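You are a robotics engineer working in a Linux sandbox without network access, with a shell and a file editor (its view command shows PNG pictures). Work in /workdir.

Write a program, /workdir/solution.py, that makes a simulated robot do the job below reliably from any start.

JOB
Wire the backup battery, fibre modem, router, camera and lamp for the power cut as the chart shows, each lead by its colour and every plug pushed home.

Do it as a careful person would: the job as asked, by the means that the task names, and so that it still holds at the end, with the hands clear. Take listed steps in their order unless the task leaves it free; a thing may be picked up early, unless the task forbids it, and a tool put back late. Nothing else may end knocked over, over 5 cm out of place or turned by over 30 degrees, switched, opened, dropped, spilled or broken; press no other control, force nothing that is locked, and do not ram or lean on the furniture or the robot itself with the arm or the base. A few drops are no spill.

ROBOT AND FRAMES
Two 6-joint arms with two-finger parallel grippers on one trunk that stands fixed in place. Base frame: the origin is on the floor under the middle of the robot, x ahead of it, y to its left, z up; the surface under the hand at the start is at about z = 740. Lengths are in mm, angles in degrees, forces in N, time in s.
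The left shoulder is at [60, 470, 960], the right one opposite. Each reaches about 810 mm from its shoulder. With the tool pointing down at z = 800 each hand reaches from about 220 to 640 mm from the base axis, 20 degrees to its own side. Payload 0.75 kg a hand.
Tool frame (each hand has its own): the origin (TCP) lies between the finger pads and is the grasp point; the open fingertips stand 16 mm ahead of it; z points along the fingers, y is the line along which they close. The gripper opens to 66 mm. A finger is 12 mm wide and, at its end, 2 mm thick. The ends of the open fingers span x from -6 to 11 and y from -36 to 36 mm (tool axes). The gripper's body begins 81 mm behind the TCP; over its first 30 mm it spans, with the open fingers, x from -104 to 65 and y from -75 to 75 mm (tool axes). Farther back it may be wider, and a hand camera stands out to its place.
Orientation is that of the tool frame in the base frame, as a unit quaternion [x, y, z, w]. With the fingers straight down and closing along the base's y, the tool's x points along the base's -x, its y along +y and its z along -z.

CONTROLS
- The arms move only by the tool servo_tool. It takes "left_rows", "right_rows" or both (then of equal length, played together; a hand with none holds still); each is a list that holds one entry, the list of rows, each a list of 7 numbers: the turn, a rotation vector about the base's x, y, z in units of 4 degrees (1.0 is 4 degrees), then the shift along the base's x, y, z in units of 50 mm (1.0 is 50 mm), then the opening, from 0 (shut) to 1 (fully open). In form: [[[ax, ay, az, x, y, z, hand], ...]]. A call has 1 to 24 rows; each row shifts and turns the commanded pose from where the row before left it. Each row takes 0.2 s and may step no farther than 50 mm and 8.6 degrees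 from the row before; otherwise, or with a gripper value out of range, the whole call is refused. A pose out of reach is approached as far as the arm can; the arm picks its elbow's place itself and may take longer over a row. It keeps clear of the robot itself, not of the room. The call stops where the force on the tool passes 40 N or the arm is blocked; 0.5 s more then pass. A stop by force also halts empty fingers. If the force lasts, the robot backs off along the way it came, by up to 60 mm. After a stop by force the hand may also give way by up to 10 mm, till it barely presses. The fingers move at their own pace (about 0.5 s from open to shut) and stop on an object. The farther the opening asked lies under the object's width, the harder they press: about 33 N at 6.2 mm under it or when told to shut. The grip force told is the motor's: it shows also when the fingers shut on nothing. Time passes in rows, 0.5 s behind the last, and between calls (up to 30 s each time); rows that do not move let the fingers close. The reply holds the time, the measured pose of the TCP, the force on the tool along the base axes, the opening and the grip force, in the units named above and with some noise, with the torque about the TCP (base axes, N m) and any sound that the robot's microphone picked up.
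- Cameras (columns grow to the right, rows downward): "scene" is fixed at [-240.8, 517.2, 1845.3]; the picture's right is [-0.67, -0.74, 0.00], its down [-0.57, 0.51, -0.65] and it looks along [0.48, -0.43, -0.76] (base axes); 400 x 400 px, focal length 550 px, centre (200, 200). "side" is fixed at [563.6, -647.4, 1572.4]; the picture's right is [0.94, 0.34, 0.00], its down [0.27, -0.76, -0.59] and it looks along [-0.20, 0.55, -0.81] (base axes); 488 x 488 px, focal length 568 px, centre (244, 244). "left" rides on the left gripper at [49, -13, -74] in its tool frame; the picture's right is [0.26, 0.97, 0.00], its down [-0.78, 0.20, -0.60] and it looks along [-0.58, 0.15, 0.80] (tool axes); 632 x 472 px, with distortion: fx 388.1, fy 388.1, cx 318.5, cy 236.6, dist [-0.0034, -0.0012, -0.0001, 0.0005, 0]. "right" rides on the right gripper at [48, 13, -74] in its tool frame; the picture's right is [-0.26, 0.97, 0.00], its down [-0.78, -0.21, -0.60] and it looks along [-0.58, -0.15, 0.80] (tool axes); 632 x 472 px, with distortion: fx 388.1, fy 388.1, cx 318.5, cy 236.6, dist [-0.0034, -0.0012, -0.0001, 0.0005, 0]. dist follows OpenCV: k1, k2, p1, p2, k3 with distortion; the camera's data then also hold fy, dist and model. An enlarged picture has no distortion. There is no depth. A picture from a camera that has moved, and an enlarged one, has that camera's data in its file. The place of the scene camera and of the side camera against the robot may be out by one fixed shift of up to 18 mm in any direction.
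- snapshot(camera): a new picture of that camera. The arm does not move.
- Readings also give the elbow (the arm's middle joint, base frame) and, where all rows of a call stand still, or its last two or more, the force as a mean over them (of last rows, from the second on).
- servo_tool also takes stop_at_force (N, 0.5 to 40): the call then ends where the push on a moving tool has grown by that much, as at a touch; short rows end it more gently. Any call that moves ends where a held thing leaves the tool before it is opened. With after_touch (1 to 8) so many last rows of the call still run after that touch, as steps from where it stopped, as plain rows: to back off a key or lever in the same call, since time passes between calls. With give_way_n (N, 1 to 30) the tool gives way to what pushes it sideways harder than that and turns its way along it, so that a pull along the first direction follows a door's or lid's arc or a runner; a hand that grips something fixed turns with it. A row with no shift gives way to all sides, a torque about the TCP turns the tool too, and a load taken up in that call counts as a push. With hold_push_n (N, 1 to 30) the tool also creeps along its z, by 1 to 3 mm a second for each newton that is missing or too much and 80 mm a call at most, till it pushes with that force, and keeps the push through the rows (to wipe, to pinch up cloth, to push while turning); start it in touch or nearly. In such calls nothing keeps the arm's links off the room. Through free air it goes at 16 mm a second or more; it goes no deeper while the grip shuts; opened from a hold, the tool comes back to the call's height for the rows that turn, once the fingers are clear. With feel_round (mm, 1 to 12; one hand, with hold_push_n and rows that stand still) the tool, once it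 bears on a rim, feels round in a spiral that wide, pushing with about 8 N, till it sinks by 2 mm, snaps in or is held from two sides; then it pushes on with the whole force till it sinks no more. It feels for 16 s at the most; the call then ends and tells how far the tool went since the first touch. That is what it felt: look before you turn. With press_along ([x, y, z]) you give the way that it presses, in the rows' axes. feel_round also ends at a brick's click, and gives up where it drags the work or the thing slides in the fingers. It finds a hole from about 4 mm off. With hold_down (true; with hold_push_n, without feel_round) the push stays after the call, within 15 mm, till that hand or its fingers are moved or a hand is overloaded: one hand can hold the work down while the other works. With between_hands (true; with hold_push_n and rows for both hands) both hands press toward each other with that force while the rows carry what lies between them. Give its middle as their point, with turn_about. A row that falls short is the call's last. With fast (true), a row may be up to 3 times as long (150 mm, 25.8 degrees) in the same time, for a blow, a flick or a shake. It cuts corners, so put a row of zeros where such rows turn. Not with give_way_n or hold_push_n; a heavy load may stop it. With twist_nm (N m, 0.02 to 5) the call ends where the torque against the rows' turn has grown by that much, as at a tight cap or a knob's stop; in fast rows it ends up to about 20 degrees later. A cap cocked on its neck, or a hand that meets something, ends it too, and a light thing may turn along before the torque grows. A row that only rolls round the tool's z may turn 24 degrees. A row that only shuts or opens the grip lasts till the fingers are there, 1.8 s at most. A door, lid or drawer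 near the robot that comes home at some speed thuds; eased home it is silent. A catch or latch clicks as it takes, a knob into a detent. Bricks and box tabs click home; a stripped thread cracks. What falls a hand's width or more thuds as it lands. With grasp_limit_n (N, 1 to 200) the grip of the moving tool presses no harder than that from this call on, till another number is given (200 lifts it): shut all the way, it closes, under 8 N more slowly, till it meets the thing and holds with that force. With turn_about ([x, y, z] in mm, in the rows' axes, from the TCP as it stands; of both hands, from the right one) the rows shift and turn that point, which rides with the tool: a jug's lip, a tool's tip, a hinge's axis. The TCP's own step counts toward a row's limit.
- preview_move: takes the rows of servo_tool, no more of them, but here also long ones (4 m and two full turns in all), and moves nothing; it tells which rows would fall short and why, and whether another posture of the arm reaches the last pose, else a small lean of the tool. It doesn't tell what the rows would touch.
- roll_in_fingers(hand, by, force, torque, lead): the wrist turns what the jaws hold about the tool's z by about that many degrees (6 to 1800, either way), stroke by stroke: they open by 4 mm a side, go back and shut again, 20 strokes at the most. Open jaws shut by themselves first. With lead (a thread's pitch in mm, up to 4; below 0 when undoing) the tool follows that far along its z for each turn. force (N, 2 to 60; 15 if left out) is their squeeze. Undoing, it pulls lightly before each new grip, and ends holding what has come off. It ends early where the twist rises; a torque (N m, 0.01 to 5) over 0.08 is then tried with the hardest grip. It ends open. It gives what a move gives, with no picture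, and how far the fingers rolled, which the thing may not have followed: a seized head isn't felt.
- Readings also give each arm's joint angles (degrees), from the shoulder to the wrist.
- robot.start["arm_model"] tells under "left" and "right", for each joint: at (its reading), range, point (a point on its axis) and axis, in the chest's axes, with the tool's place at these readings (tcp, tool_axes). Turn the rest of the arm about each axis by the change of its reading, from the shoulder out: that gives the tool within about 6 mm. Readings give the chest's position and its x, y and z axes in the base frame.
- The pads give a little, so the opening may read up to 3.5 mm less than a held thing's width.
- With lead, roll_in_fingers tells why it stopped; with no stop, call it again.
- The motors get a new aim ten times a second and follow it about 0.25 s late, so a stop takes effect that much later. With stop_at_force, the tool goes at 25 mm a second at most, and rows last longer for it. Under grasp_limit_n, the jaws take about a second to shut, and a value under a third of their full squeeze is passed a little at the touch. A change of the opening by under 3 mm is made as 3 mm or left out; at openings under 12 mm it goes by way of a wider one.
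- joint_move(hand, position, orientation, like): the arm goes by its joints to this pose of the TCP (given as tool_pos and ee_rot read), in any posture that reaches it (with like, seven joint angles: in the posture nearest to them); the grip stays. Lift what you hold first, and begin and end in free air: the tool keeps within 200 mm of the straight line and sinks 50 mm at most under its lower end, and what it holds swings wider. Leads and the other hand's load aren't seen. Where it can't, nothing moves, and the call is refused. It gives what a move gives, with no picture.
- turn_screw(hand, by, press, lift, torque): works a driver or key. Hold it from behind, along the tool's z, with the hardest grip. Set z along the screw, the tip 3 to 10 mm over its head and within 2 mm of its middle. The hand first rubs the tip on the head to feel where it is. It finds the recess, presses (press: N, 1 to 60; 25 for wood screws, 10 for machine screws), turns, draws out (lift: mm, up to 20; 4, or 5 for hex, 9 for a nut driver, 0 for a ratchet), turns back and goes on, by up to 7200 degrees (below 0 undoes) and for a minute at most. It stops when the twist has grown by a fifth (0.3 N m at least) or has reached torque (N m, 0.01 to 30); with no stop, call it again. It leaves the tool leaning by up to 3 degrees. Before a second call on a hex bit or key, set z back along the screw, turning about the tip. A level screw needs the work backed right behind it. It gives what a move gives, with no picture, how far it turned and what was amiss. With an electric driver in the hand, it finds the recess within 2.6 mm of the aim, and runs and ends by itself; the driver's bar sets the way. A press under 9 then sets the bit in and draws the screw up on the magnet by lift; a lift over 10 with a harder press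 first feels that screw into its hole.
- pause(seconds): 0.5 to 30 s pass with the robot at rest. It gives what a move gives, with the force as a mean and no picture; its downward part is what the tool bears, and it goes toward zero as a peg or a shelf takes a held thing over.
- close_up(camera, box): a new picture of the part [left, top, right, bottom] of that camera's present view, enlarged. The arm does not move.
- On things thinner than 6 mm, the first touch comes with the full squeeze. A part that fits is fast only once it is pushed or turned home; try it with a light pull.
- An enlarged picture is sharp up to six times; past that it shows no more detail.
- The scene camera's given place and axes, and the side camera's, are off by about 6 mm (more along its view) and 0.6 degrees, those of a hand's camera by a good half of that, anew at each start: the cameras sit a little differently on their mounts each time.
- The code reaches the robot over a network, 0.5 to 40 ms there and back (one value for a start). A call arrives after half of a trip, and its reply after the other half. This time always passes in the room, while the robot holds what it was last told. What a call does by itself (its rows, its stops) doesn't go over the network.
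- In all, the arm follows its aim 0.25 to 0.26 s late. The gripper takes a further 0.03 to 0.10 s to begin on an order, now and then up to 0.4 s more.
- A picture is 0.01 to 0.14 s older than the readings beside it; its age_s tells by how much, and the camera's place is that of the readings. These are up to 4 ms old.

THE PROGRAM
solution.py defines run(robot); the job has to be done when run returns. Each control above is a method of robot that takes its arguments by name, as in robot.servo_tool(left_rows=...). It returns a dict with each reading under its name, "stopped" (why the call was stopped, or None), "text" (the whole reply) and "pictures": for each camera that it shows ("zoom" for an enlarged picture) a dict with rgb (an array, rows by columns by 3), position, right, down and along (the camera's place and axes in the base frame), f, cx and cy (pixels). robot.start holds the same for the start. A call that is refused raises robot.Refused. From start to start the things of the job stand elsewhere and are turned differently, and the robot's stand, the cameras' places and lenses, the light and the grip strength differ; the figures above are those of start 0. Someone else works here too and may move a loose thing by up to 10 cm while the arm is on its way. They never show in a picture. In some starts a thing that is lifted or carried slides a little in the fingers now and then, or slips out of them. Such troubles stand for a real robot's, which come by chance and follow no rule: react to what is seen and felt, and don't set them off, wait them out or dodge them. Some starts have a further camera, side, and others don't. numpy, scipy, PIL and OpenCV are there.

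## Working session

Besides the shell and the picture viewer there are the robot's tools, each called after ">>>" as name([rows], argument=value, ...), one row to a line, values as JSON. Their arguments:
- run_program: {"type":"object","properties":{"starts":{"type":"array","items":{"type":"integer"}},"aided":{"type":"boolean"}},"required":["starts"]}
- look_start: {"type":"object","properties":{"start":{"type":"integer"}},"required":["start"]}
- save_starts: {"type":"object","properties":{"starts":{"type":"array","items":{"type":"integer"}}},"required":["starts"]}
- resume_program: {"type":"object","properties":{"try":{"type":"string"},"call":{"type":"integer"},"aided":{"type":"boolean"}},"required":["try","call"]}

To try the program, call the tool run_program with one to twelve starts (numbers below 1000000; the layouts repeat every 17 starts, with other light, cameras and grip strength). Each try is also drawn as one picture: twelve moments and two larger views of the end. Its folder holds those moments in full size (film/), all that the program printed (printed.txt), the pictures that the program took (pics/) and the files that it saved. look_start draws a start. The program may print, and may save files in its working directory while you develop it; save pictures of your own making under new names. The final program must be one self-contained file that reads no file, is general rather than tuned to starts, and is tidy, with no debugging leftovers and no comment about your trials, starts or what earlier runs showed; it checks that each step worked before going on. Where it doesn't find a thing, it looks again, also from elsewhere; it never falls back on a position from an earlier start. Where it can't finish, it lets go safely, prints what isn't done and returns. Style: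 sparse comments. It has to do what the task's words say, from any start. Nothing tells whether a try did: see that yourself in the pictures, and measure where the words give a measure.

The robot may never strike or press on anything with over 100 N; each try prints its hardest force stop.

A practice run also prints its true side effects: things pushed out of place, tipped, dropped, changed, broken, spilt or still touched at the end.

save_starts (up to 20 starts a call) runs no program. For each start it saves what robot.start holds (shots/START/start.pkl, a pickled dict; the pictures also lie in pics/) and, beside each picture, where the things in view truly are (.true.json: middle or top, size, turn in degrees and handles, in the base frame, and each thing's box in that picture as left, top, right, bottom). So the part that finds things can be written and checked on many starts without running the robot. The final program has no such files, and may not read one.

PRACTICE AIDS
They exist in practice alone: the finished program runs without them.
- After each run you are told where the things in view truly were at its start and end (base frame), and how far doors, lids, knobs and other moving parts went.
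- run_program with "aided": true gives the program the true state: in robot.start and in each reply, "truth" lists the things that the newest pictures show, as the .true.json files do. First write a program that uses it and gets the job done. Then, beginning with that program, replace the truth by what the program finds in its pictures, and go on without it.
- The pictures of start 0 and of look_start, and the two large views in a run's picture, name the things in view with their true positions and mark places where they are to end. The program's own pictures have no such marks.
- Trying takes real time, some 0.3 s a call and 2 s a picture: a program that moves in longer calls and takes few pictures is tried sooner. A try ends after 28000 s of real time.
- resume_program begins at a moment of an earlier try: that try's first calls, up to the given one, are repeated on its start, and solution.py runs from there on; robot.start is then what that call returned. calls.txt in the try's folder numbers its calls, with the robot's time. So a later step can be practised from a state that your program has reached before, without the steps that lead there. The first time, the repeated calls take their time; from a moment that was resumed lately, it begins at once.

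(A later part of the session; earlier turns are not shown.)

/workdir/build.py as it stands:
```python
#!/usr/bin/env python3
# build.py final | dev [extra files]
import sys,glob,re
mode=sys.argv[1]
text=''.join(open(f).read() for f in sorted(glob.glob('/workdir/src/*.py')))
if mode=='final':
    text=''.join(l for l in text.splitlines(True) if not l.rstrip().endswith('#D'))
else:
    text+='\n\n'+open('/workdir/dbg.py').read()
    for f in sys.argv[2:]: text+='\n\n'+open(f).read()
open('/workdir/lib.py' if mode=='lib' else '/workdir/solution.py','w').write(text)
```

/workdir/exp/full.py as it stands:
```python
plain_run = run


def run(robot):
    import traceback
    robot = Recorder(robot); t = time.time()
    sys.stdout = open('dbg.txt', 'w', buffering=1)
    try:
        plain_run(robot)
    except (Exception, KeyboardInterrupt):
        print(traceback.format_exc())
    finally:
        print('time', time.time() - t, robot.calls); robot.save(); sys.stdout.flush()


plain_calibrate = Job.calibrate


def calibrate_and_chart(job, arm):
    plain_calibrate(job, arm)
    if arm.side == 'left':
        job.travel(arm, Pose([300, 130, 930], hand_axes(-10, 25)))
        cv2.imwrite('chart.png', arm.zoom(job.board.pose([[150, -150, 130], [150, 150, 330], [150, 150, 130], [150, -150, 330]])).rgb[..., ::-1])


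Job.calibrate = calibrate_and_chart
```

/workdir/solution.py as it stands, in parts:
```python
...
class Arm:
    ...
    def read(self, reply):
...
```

```bash
cd /workdir && cat src/f_plan.py
```

```text
# back: from the plug's front to the fingertips; rise: their height over its underside; flip: 180 to face the cable
Hold = namedtuple('Hold', 'back pitch roll rise flip play')
# spot: where to lay the plug instead of plugging it in; foot: where to lay the far plug if the whole lead is lifted;
# release: the hold at the spot, which is rolled so that a tipped plug comes to lie flat
Plan = namedtuple('Plan', 'cost arm plug hold socket spot foot release', defaults=(None,) * 3)
FINGERTIP = np.array([3.5, 0, 16])
BOOT = 30
FIRM_HOLDS = [Hold(back, pitch, roll, .7, 0, play) for back in (12, 9, 16) for pitch in (25, 20, 30, 15, 35, 40, 45)
              for roll in (0, -10, 10) for play in (6, 3)]
PLAIN_HOLDS = [hold for hold in FIRM_HOLDS if (hold.back, hold.roll, hold.play) == (12, 0, 6)]
LOOSE_HOLDS = [Hold(back, pitch, roll, rise, flip, play)
               for back, rise in ((12, .7), (5, .7), (18, .7), (12, 4.3), (BOOT, .3), (42, 0)) for pitch in (10, -10, 30)
               for roll in (0, -15, 15, -30, 30) for flip in (0, 180) for play in (6, 3)
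               if back != BOOT or (pitch > 0) == (flip == 0)]
ASKEW, TIPPED, MOST_ROLL = 12, 60, 45
REACH_ACROSS = 85
MOST_STRIKES = 4
CAUGHT = 80


def held_width(kind, hold):
    length, width, _ = KINDS[kind].body
    return width if hold.back < length + 3 else 6 if hold.back < length + 14 else 4


def opening_for(kind, hold):
    return held_width(kind, hold) + 2 * hold.play


def on_body(hold):
    return hold.back < 25


def meets(plug, hold):
    """Whether the higher of two slanted fingers still meets the plug as they shut."""
    height, width = height_of(plug), held_width(plug.kind, hold)
    if on_body(hold) and abs(plug.roll) > ASKEW:
        return hold.play < 4 and hold.rise < 1 and abs(hold.roll) < 20
    return hold.rise + (width + hold.play) * abs(np.sin(np.radians(hold.roll))) < min(height, (height + width) / 2, 10) - 2.5


def righting(plug, hold):
    """The roll of the hand at which a tipped plug that it holds by the boot would be flat."""
    return folded(hold.roll + (plug.roll if hold.flip else -plug.roll))


def way_rolled(hold, roll):
    """Which way a held plug turns about its own axis as the hand goes to a roll."""
    return np.sign(roll - hold.roll) * (-1 if hold.flip else 1)


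def grasp_pose(plug, hold):
    """The tool's pose for a hold on a plug that lies on the table; a hold on the body follows its slope and roll."""
    slope = np.degrees(np.arcsin(plug.pose.R[2, 0]))
    roll = np.clip(plug.roll, -MOST_ROLL, MOST_ROLL) * (abs(plug.roll) > ASKEW)
    way = on_body(hold) * (-1 if hold.flip else 1)
    axes = hand_axes(plug.pose.yaw + hold.flip, hold.pitch + way * slope, hold.roll + way * roll)
    above = hold.rise + 5 * abs(axes[2, 0]) + opening_for(plug.kind, hold) / 2 * abs(axes[2, 1])
    return Pose(plug.pose([-hold.back, 0, 0]) + UP * (above - height_of(plug) / 2) - axes @ FINGERTIP, axes)


def nominal_in_hand(kind, hold):
    """A plug's pose in the tool's frame once the fingers have squared it."""
    plug = Plug(1, None, kind, Pose(np.zeros(3), np.eye(3)))
    return grasp_pose(plug, hold._replace(roll=0)).inverse()


def gate_pose(arm, mouth, in_hand):
    """The tool's pose before a socket from which the camera sees its mouth, and the held plug against the bare board."""
    behind, _, above = in_hand.local(arm.mount.p)
    rise = np.clip(75 * (above - 5) / -behind - 26, -5, 20)
    return (mouth @ in_hand.inverse()).shifted(mouth.R @ [-75, -17 * arm.sign, rise])


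def backed_off(tool, distance):
    return tool.shifted(-tool.R[:, 2] * distance)


def cheapest(plans):
    return min(filter(None, plans), key=lambda plan: plan.cost, default=None)


def strip(pose, along, across):
    """Points on both sides of a pose's x axis, 1 mm apart unless the ranges give a step."""
    x, y = np.meshgrid(np.arange(*along), np.r_[np.arange(*across), -np.arange(*across)], indexing='ij')
    return pose(np.stack([x, y, 0 * x], -1))


def pieces(mask, least_area):
    _, numbers, stats, _ = cv2.connectedComponentsWithStats(mask.astype(np.uint8))
    return numbers * (stats[numbers, cv2.CC_STAT_AREA] >= least_area)


class Planner:
    """Chooses from the map of the table what to do next, with which arm and by which hold."""

    def __init__(self, board):
        self.board, self.known = board, {}
        self.labels = self.loop_distance = self.crowding = self.on_top = self.last_roll = None
        self.setbacks, self.steps, self.strikes, self.undone = [], Counter(), Counter(), Counter()

    def study(self, colour):
        """Works out how far each cell is from the loops of the other plugged leads, and how crowded it is."""
        others = (self.labels >= 0) & (self.labels != COLOURS.index(colour))
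        loops = others & np.isin(self.labels, [COLOURS.index(socket.colour) for socket in self.board.filled])
        loops &= pieces(cv2.dilate(loops.astype(np.uint8), disc(3)), 600) > 0
        self.loop_distance = np.minimum(cv2.distanceTransform((~loops).astype(np.uint8), cv2.DIST_L2, 3), 40)
        self.crowding = sum(100 * cv2.blur(others.astype(np.float32), size) for size in ((49, 35), (97, 67)))
        self.crowding += 40 - self.loop_distance

    def cells(self, image, points, outside=UNSEEN):
        index = (self.board.pose.local(points)[..., :2] - ZONE[0::2]).round().astype(int)
        inside = ((index >= 0) & (index < image.shape)).all(-1)
        index = np.clip(index, 0, np.array(image.shape) - 1)
        return np.where(inside, image[index[..., 0], index[..., 1]], outside)

    def patch(self, pose, along, across):
        return self.cells(self.labels, strip(pose, along, across))

    def near_loop(self, pose, along, half_width):
        return self.cells(self.loop_distance, strip(pose, along, (.5, half_width)), 40).min() < 3

    def covered(self, plug, hold):
        """Whether a loop lies on the part of a plug that would stand out ahead of the fingers."""
        kind = KINDS[plug.kind]
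        return self.near_loop(plug.pose, (-hold.back, kind.tip[0]), kind.body[1] / 2)

    def overhung(self, plug, hold):
        """Whether the slanted fingers may come down on a loop where it hangs above the table."""
        lean = -hold.pitch if hold.flip else hold.pitch
        behind, ahead = 6 + 25 * np.tan(np.radians([25 + lean, 25 - lean]))
        return self.near_loop(plug.pose, (-hold.back - behind, -hold.back + ahead), opening_for(plug.kind, hold) / 2)

    def pieces_of(self, colour):
        return pieces((self.labels == COLOURS.index(colour)) | (self.labels == SHADED) & (colour == 'black'), 40)

    def unbroken(self, plugs):
        """Whether the map shows a lead all the way from plug to plug and clear of all loops, so that nothing lies over it."""
        parts = self.pieces_of(plugs[0].colour)
        first, second = self.cells(parts, [plug.pose([-12, 0, 0]) for plug in plugs])
        return first == second > 0 and self.loop_distance[parts == first].min() > 4

    def trapped(self, plug):
        """Whether a plug has slid under a loop, which then cuts its lead in two on the map."""
        parts = self.pieces_of(plug.colour)
        own = parts == max(1, np.median(self.cells(parts, strip(plug.pose, (-20, 0), (.5, 4)))))
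        ends = [cv2.dilate(part.astype(np.uint8), disc(5)) > 0 for part in (own, (parts > 0) & ~own)]
        cuts = ends[0] & ends[1] & (self.loop_distance < 2)
        return self.cells(cuts, strip(plug.pose, (-110, -8), (.5, 50)), False).any()

    def outlook(self, pose, first):
        """A cost for where a plug is dragged or pushed to when the other end of its lead goes into a socket.
        A slack lead bends, and may tip the plug."""
        drag = np.linalg.norm(pose.p - self.board.mouth(first).p) + 55 - LEAD_LENGTHS[first.colour]
        rest = -drag if drag > 0 else min(-drag / 4, 30)
        along = np.r_[rest - np.array([40, 15, -10]), np.linspace(0, rest, 4) - 12]
        costs = self.cells(self.crowding, pose(np.outer(along, [1, 0, 0])), 50)
        tipping = 0 if KINDS[first.kind].round else max(0, -drag - 80) / 6
        return costs[:3].mean() + costs[3:].mean() / 3 + abs(rest) / 20 + tipping + 30 * self.undone[first]

    def lying(self, plug, x, y, yaw):
        return self.board.pose @ Pose([x, y, KINDS[plug.kind].body[2] / 2], heading(yaw))

    def clutter(self, plug, hold):
        """A cost for the other cables that the fingers would land on or pinch; loops count most."""
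        half, own = held_width(plug.kind, hold) / 2, COLOURS.index(plug.colour)
        on_top, middle, beside = (self.patch(plug.pose, (-hold.back - 6, -hold.back + 7), across)
                                  for across in ((.5, half - 1), (.5, half + 3), (half + 3, half + hold.play + 3.5)))
        area = ((middle >= 0) & (middle != own)).sum() + (beside >= 0).sum()
        if hold.rise > 4:
            area = .1 * area + ((on_top >= 0) & (on_top != own)).sum()
        caught = self.near_loop(plug.pose, (-hold.back - 8, -hold.back + 9), half + hold.play + 3)
        return area + CAUGHT * caught + 20 * self.covered(plug, hold) + 150 * ((on_top == own).mean() < .25)

    def strain(self, arm, tools, opening, needed=3., own=None):
        """A cost for poses near the arm's limits or near an obstacle; infinite if there is no room."""
        slack = min(arm.slack(tool) for tool in tools)
        room = min(clearance(self.board, tool, opening, own=own) for tool in tools) if slack > 0 else 0
        if slack <= 0 or room < needed or np.ptp([arm.solve(tool)[3] for tool in tools]) > np.radians(70):
            return np.inf
        return max(0, 12 - slack) + max(0, 7 - room)

    def plugging_strain(self, arm, socket, hold):
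        key = arm.side, socket, hold.back, hold.pitch, frozenset(self.board.filled)
            mouth, in_hand = self.board.mouth(socket), nominal_in_hand(socket.kind, hold)
            home = mouth @ in_hand.inverse()
            ways = [home, home.shifted(mouth.R[:, 0] * -30), gate_pose(arm, mouth, in_hand)]
            self.known[key] = self.strain(arm, ways, KINDS[socket.kind].body[1] + 6, 1.5, socket)

    def picking_strain(self, arm, plug, hold):
        tool = grasp_pose(plug, hold)
        ways = [tool, backed_off(tool, 30), backed_off(tool, 30).shifted(UP * 30)]
        return self.strain(arm, ways, opening_for(plug.kind, hold))

    def twists(self, arm, plug, hold, goal, release):
        """Whether carrying a plug to a pose would put a turn into its cable."""
        return arm.long_way_round(grasp_pose(plug, hold), grasp_pose(plug._replace(pose=goal, roll=0), release))

    def convenient(self, spot, socket):
        """Whether some arm can take a plug from a spot to its socket with room to spare, even if it lies a little turned."""
        key = socket, *spot.p.round(), round(spot.yaw), frozenset(self.board.filled)
            plugs = [Plug(1, socket.colour, socket.kind, spot.varied(np.r_[0, 0, 0, 0, 0, yaw])) for yaw in (0, -15, 15)]
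            self.known[key] = any(self.plugging_strain(arm, socket, hold) < 12
                                  and all(self.picking_strain(arm, plug, hold) < 8 for plug in plugs)
                                  for arm in self.board.arms for hold in PLAIN_HOLDS)

    def penalty(self, socket, arm, hold):
        """A cost for doing again what has failed before."""
        return sum(8 * ((failed.arm, failed.hold.back) == (arm, hold.back)) + 4 * (failed.hold.pitch == hold.pitch)
                   for failed in self.setbacks if failed.socket == socket)

    def ranked(self, plug, socket, arms, holds, awkwardness):
        """Arms and holds with what they cost before the reach is checked, cheapest first."""
        clutter, options = {}, []
        for arm, hold in itertools.product(arms, [hold for hold in holds if meets(plug, hold)]):
            key = hold.back, hold.rise, hold.play
            if key not in clutter:
                clutter[key] = self.clutter(plug, hold)
            options.append((awkwardness(hold) + clutter[key] + self.penalty(socket, arm, hold), arm, hold))
        return sorted(options, key=lambda option: option[0])

    def direct(self, plug, socket, arms, limit=35.):
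        """A plan to take a plug straight to its socket."""
        def awkwardness(hold):
            return {12: 0, 9: 3, 16: 11}[hold.back] + abs(hold.pitch - 25) / 3 + abs(hold.roll) + 6 - hold.play

        holds = [hold for hold in FIRM_HOLDS if KINDS[plug.kind].round or not hold.roll]
        best = Plan(limit, None, plug, None, socket)
        for cost, arm, hold in self.ranked(plug, socket, arms, holds, awkwardness):
            cost += self.plugging_strain(arm, socket, hold) if cost < best.cost else 0
            cost += self.picking_strain(arm, plug, hold) if cost < best.cost else 0
            if cost < best.cost and not self.twists(arm, plug, hold, self.board.mouth(socket), hold._replace(roll=0)):
                best = best._replace(cost=cost, arm=arm, hold=hold)
        return best if best.arm else None

    def loose_holds(self, plug, socket, arm, flips=(0, 180)):
        """The best few plans for taking a plug that is only to be moved, cheapest first."""
        def awkwardness(hold):
            roll = righting(plug, hold)
            return (abs(hold.back - 12) / 3 + abs(hold.pitch - 15) / 8 + abs(hold.roll) / 4 + hold.rise * 2 + hold.flip / 30
                    + 6 - hold.play + 25 * self.overhung(plug, hold)
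                    + tipped * (max(0, abs(roll) - MOST_ROLL) / 2 + 20 * (way_rolled(hold, roll) == self.last_roll)))

        tipped = abs(plug.roll) > TIPPED
        holds = [hold for hold in LOOSE_HOLDS if hold.flip in flips and (hold.back == BOOT or not tipped)]
        ranked = self.ranked(plug, socket, [arm], holds, awkwardness)
        plans = (Plan(cost + self.picking_strain(arm, plug, hold), arm, plug, hold, socket) for cost, _, hold in ranked)
        return sorted(itertools.islice((plan for plan in plans if plan.cost < np.inf), 8), key=lambda plan: plan.cost)

    def put_at(self, plans, spot, foot=None):
        """The cheapest of some plans when the plug is to be laid down at a spot."""
        for plan in plans:
            release, laid = plan.hold, plan.plug._replace(pose=spot, roll=0)
            if abs(plan.plug.roll) > TIPPED:
                roll = np.clip(righting(plan.plug, plan.hold), -MOST_ROLL, MOST_ROLL)
                release = plan.hold._replace(roll=roll, rise=2 + abs(plan.hold.pitch) / 8, play=3)
            strain = self.picking_strain(plan.arm, laid, release)
            if strain < 8 and (foot or not self.twists(plan.arm, plan.plug, plan.hold, spot, release)):
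                return plan._replace(cost=plan.cost + strain, spot=spot, foot=foot, release=release)
        return None

    def spots(self, plug, socket):
        """Free places for a plug with a cost for each, cheapest first. A tipped plug's lead is best drawn straight."""
        own, start, mouth = COLOURS.index(plug.colour), self.board.pose.inverse() @ plug.pose, self.board.mouth(socket)
        anchors = [self.board.mouth(other)([-35, 0, 0]) for other in self.plugged(plug.colour)]
        places = []
        for x, y, yaw in itertools.product(range(-190, -60, 15), range(-400, 360, 20), range(-90, 91, 30)):
            spot, moved = self.lying(plug, x, y, yaw), np.hypot(x - start.p[0], y - start.p[1])
            spare = sum(LEAD_LENGTHS[plug.colour] - 115 - np.linalg.norm(spot([-35, 0, 0]) - anchor) for anchor in anchors)
            if 25 < moved < 420 and spare >= 0:
                cells, turned = self.patch(spot, (-40, 20, 2), (1, 22, 2)), abs((yaw - start.yaw + 180) % 360 - 180)
                crowding = ((cells >= 0) & (cells != own)).sum() / 3 + (cells == UNSEEN).mean() * 20
                crowding += self.cells(self.crowding, spot([-12, 0, 0]), 50) / 2 + (abs(plug.roll) > TIPPED) * spare / 6
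                places.append((crowding + moved / 25 + turned / 15 + np.linalg.norm(spot.p - mouth.p) / 50, spot))
        return sorted(places, key=lambda place: place[0])

    def shifting(self, plans):
        """Completes one of some plans for taking a plug with a place nearby where it is easy to take."""
        for cost, spot in self.spots(plans[0].plug, plans[0].socket) if plans else []:
            plan = self.put_at(plans, spot)
            if plan and self.convenient(spot, plan.socket):
                return plan._replace(cost=plan.cost + cost)
        return None

    def lanes(self, plan, near, far):
        """Where an arm can lay a lead out toward the other side: a cost, the held plug's place and the far plug's."""
        span, way = LEAD_LENGTHS[plan.plug.colour], -plan.arm.sign
        last, lanes = way * REACH_ACROSS - self.board.pose.p[1], []
        for x, y, slant in itertools.product(range(-200, -109, 10), range(-420, 361, 20), range(-60, 61, 20)):
            slack = max(0, way * (y - last) + span)
            end = np.array([x + slant + .5 * slack, y + way * (span - slack)])
            if slack < 240 and -220 <= end[0] <= -100 and -420 < end[1] < 360:
                spot = self.lying(plan.plug, *end, way * (90 - min(slack / 2, 70)))
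                foot = self.lying(plan.plug, x, y, -90 * way)
                at_spot, at_foot = self.cells(self.crowding, [spot([-12, 0, 0]), foot([-20, 0, 0])], 50)
                cost = min(at_spot + self.outlook(foot, near), at_foot + self.outlook(spot, far)) + (at_spot + at_foot) / 4
                lanes.append((cost + slack / 4 + (abs(x + 160) + abs(end[0] + 160)) / 30, spot, foot))
        return sorted(lanes, key=lambda lane: lane[0])

    def laying(self, plans):
        """Completes one of some plans for taking a plug with a lane for its whole lead."""
        if not plans:
            return None
        socket = plans[0].socket
        near, far = sorted((socket, mate_of(socket)), key=lambda end: plans[0].arm.sign * place_of(end))
        extra = 45 * (near.kind != socket.kind) + 10 * sum(failed.socket == socket for failed in self.setbacks)
        for cost, spot, foot in self.lanes(plans[0], near, far):
            plan = self.convenient(foot, far) and self.convenient(spot, near) and self.put_at(plans, spot, foot)
            if plan:
                return plan._replace(cost=plan.cost + cost + extra)
        return None

    def regrips(self, plug, socket):
        """Plans for taking hold of a plug in its socket, cheapest first."""
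        plans = [Plan(self.plugging_strain(arm, socket, hold) + abs(hold.pitch - 25) / 3 + self.penalty(socket, arm, hold),
                      arm, plug, hold, socket) for arm in self.board.arms for hold in PLAIN_HOLDS]
        return sorted((plan for plan in plans if plan.cost < np.inf), key=lambda plan: plan.cost)

    def plugged(self, colour):
        return [socket for socket in SOCKETS if socket.colour == colour and socket in self.board.filled]

    def pairs(self, colour):
        """A lead's plugs on the table with the sockets that they are meant for, from left to right."""
        sockets = [socket for socket in SOCKETS if socket.colour == colour and socket not in self.board.filled]
        plugs = find_plugs(self.labels, colour, self.board)[:len(sockets)]
        if len({socket.kind for socket in sockets}) == 2:
            plugs.sort(key=lambda plug: -(self.patch(plug.pose, (-22, 0), (.5, 10)) == COLOURS.index(colour)).sum())
            if len(plugs) == 1:
                sockets = [socket for socket in sockets if socket.kind == plugs[0].kind]
        elif len(plugs) == len(sockets):
            plugs.sort(key=lambda plug: -plug.pose.p[1])
        else:
            sockets = sockets[::1 if plugs and plugs[0].pose.yaw > 0 else -1]
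        return [(plug._replace(kind=socket.kind), socket) for plug, socket in zip(plugs, sockets)]

    def first_end(self, colour, pairs):
        """Lays a lead out afresh unless it lies on top, the right way round and so that both ends will be easy to take."""
        plugs, arms = [plug for plug, _ in pairs], self.board.arms
        plans = filter(None, (self.direct(plug, socket, arms) for plug, socket in pairs))
        plan = cheapest(plan._replace(cost=plan.cost + sum(self.outlook(plug.pose, plan.socket) for plug in plugs
                                                           if plug is not plan.plug)) for plan in plans)
        easy = len(plugs) == 2 and plan and plan.cost < 40 and self.unbroken(plugs)
        amiss = self.steps[colour] < 8 and (len(plugs) < 2 or plugs[0].pose.p[1] < plugs[1].pose.p[1])
        if amiss or self.strikes[colour] >= MOST_STRIKES or not (easy or colour == self.on_top):
            return cheapest(self.laying(self.loose_holds(plug, socket, arm, [0])) for plug, socket in pairs for arm in arms)
        return plan

    def second_end(self, colour, pairs, first):
        """Takes a lead's second plug to its socket or to a better place. If it is caught, the lead is begun anew."""
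        arms = self.board.arms
        if colour == self.on_top and self.strikes[colour] < MOST_STRIKES:
            if not pairs:
                return None
            plug, socket = pairs[0]
            plan = (self.direct(plug, socket, arms)
                    or cheapest(self.shifting(self.loose_holds(plug, socket, arm)) for arm in arms))
            if plan and plan.cost < CAUGHT and not self.trapped(plug):
                return plan
        regrips = self.regrips(Plug(1, colour, first.kind, self.board.mouth(first)), first)
        return cheapest(self.laying([plan for plan in regrips if plan.arm is arm]) for arm in arms)

    def plan_for(self, colour):
        self.study(colour)
        pairs, plugged = self.pairs(colour), self.plugged(colour)
        print('   lead', colour, self.strikes[colour], [(round(plug.score, 2), plug.kind, *self.board.pose.local(plug.pose.p)[:2].round().tolist(), round(plug.pose.yaw)) for plug, _ in pairs])  #D
        if plugged:
            return self.second_end(colour, pairs, plugged[0])
        return self.first_end(colour, pairs) or cheapest(self.shifting(self.loose_holds(plug, socket, arm))
                                                         for plug, socket in pairs for arm in self.board.arms)

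    def next_plan(self):
        """Finishes a lead before the next, and takes those near the board before loops hang over them."""
        def begun(colour):
            return colour == self.on_top or bool(self.plugged(colour))

        def turn_of(colour):
            rows = np.r_[0, np.nonzero(self.labels == COLOURS.index(colour))[0]]
            return self.steps[colour] // 12, colour != self.on_top, not begun(colour), -np.percentile(rows, 70)

        for colour in sorted((colour for colour in COLOURS if len(self.plugged(colour)) < 2), key=turn_of):
            plan = self.plan_for(colour)
            if plan or begun(colour):
                self.steps[colour] += 1
                self.strikes[colour] += 1
                self.on_top = colour if colour == self.on_top else None
                return plan
        return None

    def revised(self, plan, plug):
        """A plan of the same sort for a plug that has been seen from close by."""
        self.study(plug.colour)
        arm, socket = plan.arm, plan.socket if plug.kind == plan.socket.kind else mate_of(plan.socket)
        if (plan.foot or socket != plan.socket) and abs(plug.roll) <= TIPPED:
            return self.laying(self.loose_holds(plug, socket, arm, [0]))
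        ready = abs(plug.roll) <= TIPPED and (plan.spot is None or plug.colour == self.on_top)
        plan = ready and self.direct(plug, socket, [arm], 42) or self.shifting(self.loose_holds(plug, socket, arm))
        return None if plan and plan.cost >= CAUGHT and self.plugged(plug.colour) else plan
```

```bash
cd /workdir && ls runs | tail -20 && ls runs/070_start79 | head -50 && grep -v '^   ' runs/070_start79/dbg.txt | cut -c1-220 | head -60
```

```text
062_start69
063_start69
064_start77
065_start58
066_start62
067_start78
067_start79
067_start80
067_start81
067_start82
067_start83
067_start84
067_start85
067_start86
067_start87
067_start88
067_start89
068_start79
069_start79
070_start79
calls.txt
ck396.pkl
ck439.pkl
ck458.pkl
ck477.pkl
ck496.pkl
ck553.pkl
ck572.pkl
dbg.txt
film.png
fits0.jpg
fits1.jpg
fits2.jpg
log.pkl
map0396.png
map0439.png
map0458.png
map0477.png
map0496.png
map0553.png
printed.txt
solution.py
resumed 067_start79 381
CHECKPOINT 396
PLAN 399 Socket(device='CAMERA', label='5V', y=-23, kind='usb-c', colour='white') 47 right (30, -10, -30, 0.3, 180, 6) [-115.  -380.     4.5]
CHECKPOINT 439
TROUBLE 442 there is no room to take the white plug
CHECKPOINT 458
TROUBLE 461 there is no room to take the white plug
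CHECKPOINT 477
TROUBLE 480 there is no room to take the white plug
CHECKPOINT 496
PLAN 496 Socket(device='BACKUP', label='USB A', y=-23, kind='usb-a', colour='white') 20 right (12, 25, 0, 0.7, 0, 6) UNPLUG [-170.   86.    5.] [-130. -340.    5.]
  NOTE 512 929.7 None ['heard: pop']
CHECKPOINT 553
PLAN 556 Socket(device='CAMERA', label='5V', y=-23, kind='usb-c', colour='white') 18 right (12, 20, 0, 0.7, 0, 6) None
CHECKPOINT 572
  NOTE 590 1063.2 None ['heard: snap']
 276, in send
  File "solution.py", line 1821, in call
KeyboardInterrupt: call cap

time 406.6296274662018 602
```

```bash
cd /workdir && ./build.py dev exp/full.py && python3 -c "import ast;ast.parse(open('solution.py').read())" && cat dbg.py | head -80
```

```text
import pickle, time, os, sys
np.set_printoptions(precision=2, suppress=True, linewidth=190)
LOG = []
CALL_CAP = 2400


def note(arm, reply):
    extra = [l for l in reply['text'].split('\n') if not l.startswith(('left_', 'right_', 'chest', 'clock', 'stops so far')) and 'joints allow' not in l]
    if extra or reply['stopped']:
        print('  NOTE', getattr(arm.robot, 'calls', 0), reply['clock'], reply['stopped'], extra)
    LOG.append(('move', getattr(arm.robot, 'calls', 0), arm.side, arm.command.copy(), arm.q.copy(), arm.sag.copy(), arm.force.copy(), arm.width))


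class Recorder:
    def __init__(self, robot):
        self.inner, self.start, self.calls, self.record, self.truth = robot, robot.start, 0, [], robot.start.get('truth')
        self.Refused = robot.Refused

    def __getattr__(self, name):
        if name.startswith('__') or name == 'inner':
        def call(**kw):
            self.calls += 1
            if self.calls > CALL_CAP: raise KeyboardInterrupt('call cap')
            reply = getattr(self.inner, name)(**kw)
            light = dict(reply)
            if 'pictures' in light:
                light['pictures'] = {k: dict({a: b for a, b in v.items() if a != 'rgb'}, png=cv2.imencode('.png', np.ascontiguousarray(v['rgb']), [cv2.IMWRITE_PNG_COMPRESSION, 1])[1]) for k, v in reply['pictures'].items()}
            if reply.get('truth'):
                self.truth = reply['truth']
            self.record.append((self.calls, name, kw, light))
            return reply
        return call

    def save(self):
        pickle.dump(dict(start=self.start, record=self.record, log=LOG), open('log.pkl', 'wb'))
        ims = [im for f in FITS for im in f]
        for k in range(0, len(ims), 16):
            page = (ims[k:k + 16] + [np.zeros_like(ims[0])] * 16)[:16]
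            cv2.imwrite(f'fits{k // 16}.jpg', np.vstack([np.hstack(page[i:i + 4]) for i in range(0, 16, 4)]))


FITS = []


def show_fit(views, plug, change, edges):
    print(f'   fit {views[-1].call} v{len(views)} {plug.colour} {plug.kind} {plug.score:.2f}', change, round(plug.roll))
    ims = []
    for v, e in zip(views, edges):
        P = plug.pose @ Pose(np.zeros(3), heading(0, 0, plug.roll)); pts, n, scale = outline(v, P, plug.kind); u = v.pixels(P(pts)); c = v.pixels(plug.pose([-13, 0, 0]))
        k = 7 / scale; M = np.array([[-k, 0, 160 + k * c[0]], [0, -k, 140 + k * c[1]]])
        im = cv2.warpAffine((255 * (v.rgb / 255.) ** .7).astype('u1')[..., ::-1].copy(), M, (320, 280), flags=cv2.INTER_LINEAR)
        for p in u @ M[:, :2].T + M[:, 2]: cv2.circle(im, tuple((p * 8).astype(int)), 5, (255, 0, 255), -1, cv2.LINE_AA, 3)
        for p in e[2] @ M[:, :2].T + M[:, 2]: cv2.circle(im, tuple((p * 8).astype(int)), 5, (255, 255, 0), -1, cv2.LINE_AA, 3)
        cv2.putText(im, f'{v.call} {plug.kind} {plug.score:.2f}', (3, 14), 0, .5, (255, 255, 255)); ims.append(im)
    FITS.append(ims)


def checkpoint(job, **more):
    robot = job.robot
    views, job.board.sightings, fit = job.board.sightings, [], job.board.__dict__.pop('fit', None)
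    job.__dict__.pop('views', None)
    state = dict(job={k: v for k, v in job.__dict__.items() if k not in ('robot', 'arms', 'board', 'planner')}, state=job.board.state, more=more, filled=job.board.filled,
                 planner=dict(labels=job.planner.labels, setbacks=job.planner.setbacks, steps=dict(job.planner.steps), strikes=dict(job.planner.strikes), on_top=job.planner.on_top, undone=dict(job.planner.undone)),
                 arms=[{k: v for k, v in a.__dict__.items() if k != 'robot'} for a in job.arms])
    job.board.sightings = views
    pickle.dump(flatten(state, job), open(f'ck{robot.calls}.pkl', 'wb')); print('CHECKPOINT', robot.calls)


def flatten(x, job):
    if isinstance(x, Pose): return ('@Pose', x.p, x.R)
    if isinstance(x, Arm): return ('@Arm', job.arms.index(x))
    if hasattr(x, '_fields'): return ('@' + type(x).__name__, *[flatten(v, job) for v in x])
    if isinstance(x, dict): return ('@dict', [(flatten(k, job), flatten(v, job)) for k, v in x.items()])
    if isinstance(x, set): return ('@set', [flatten(v, job) for v in x])
    if isinstance(x, (list, tuple)): return type(x)(flatten(v, job) for v in x)
    return x


def unflatten(x, job):
```

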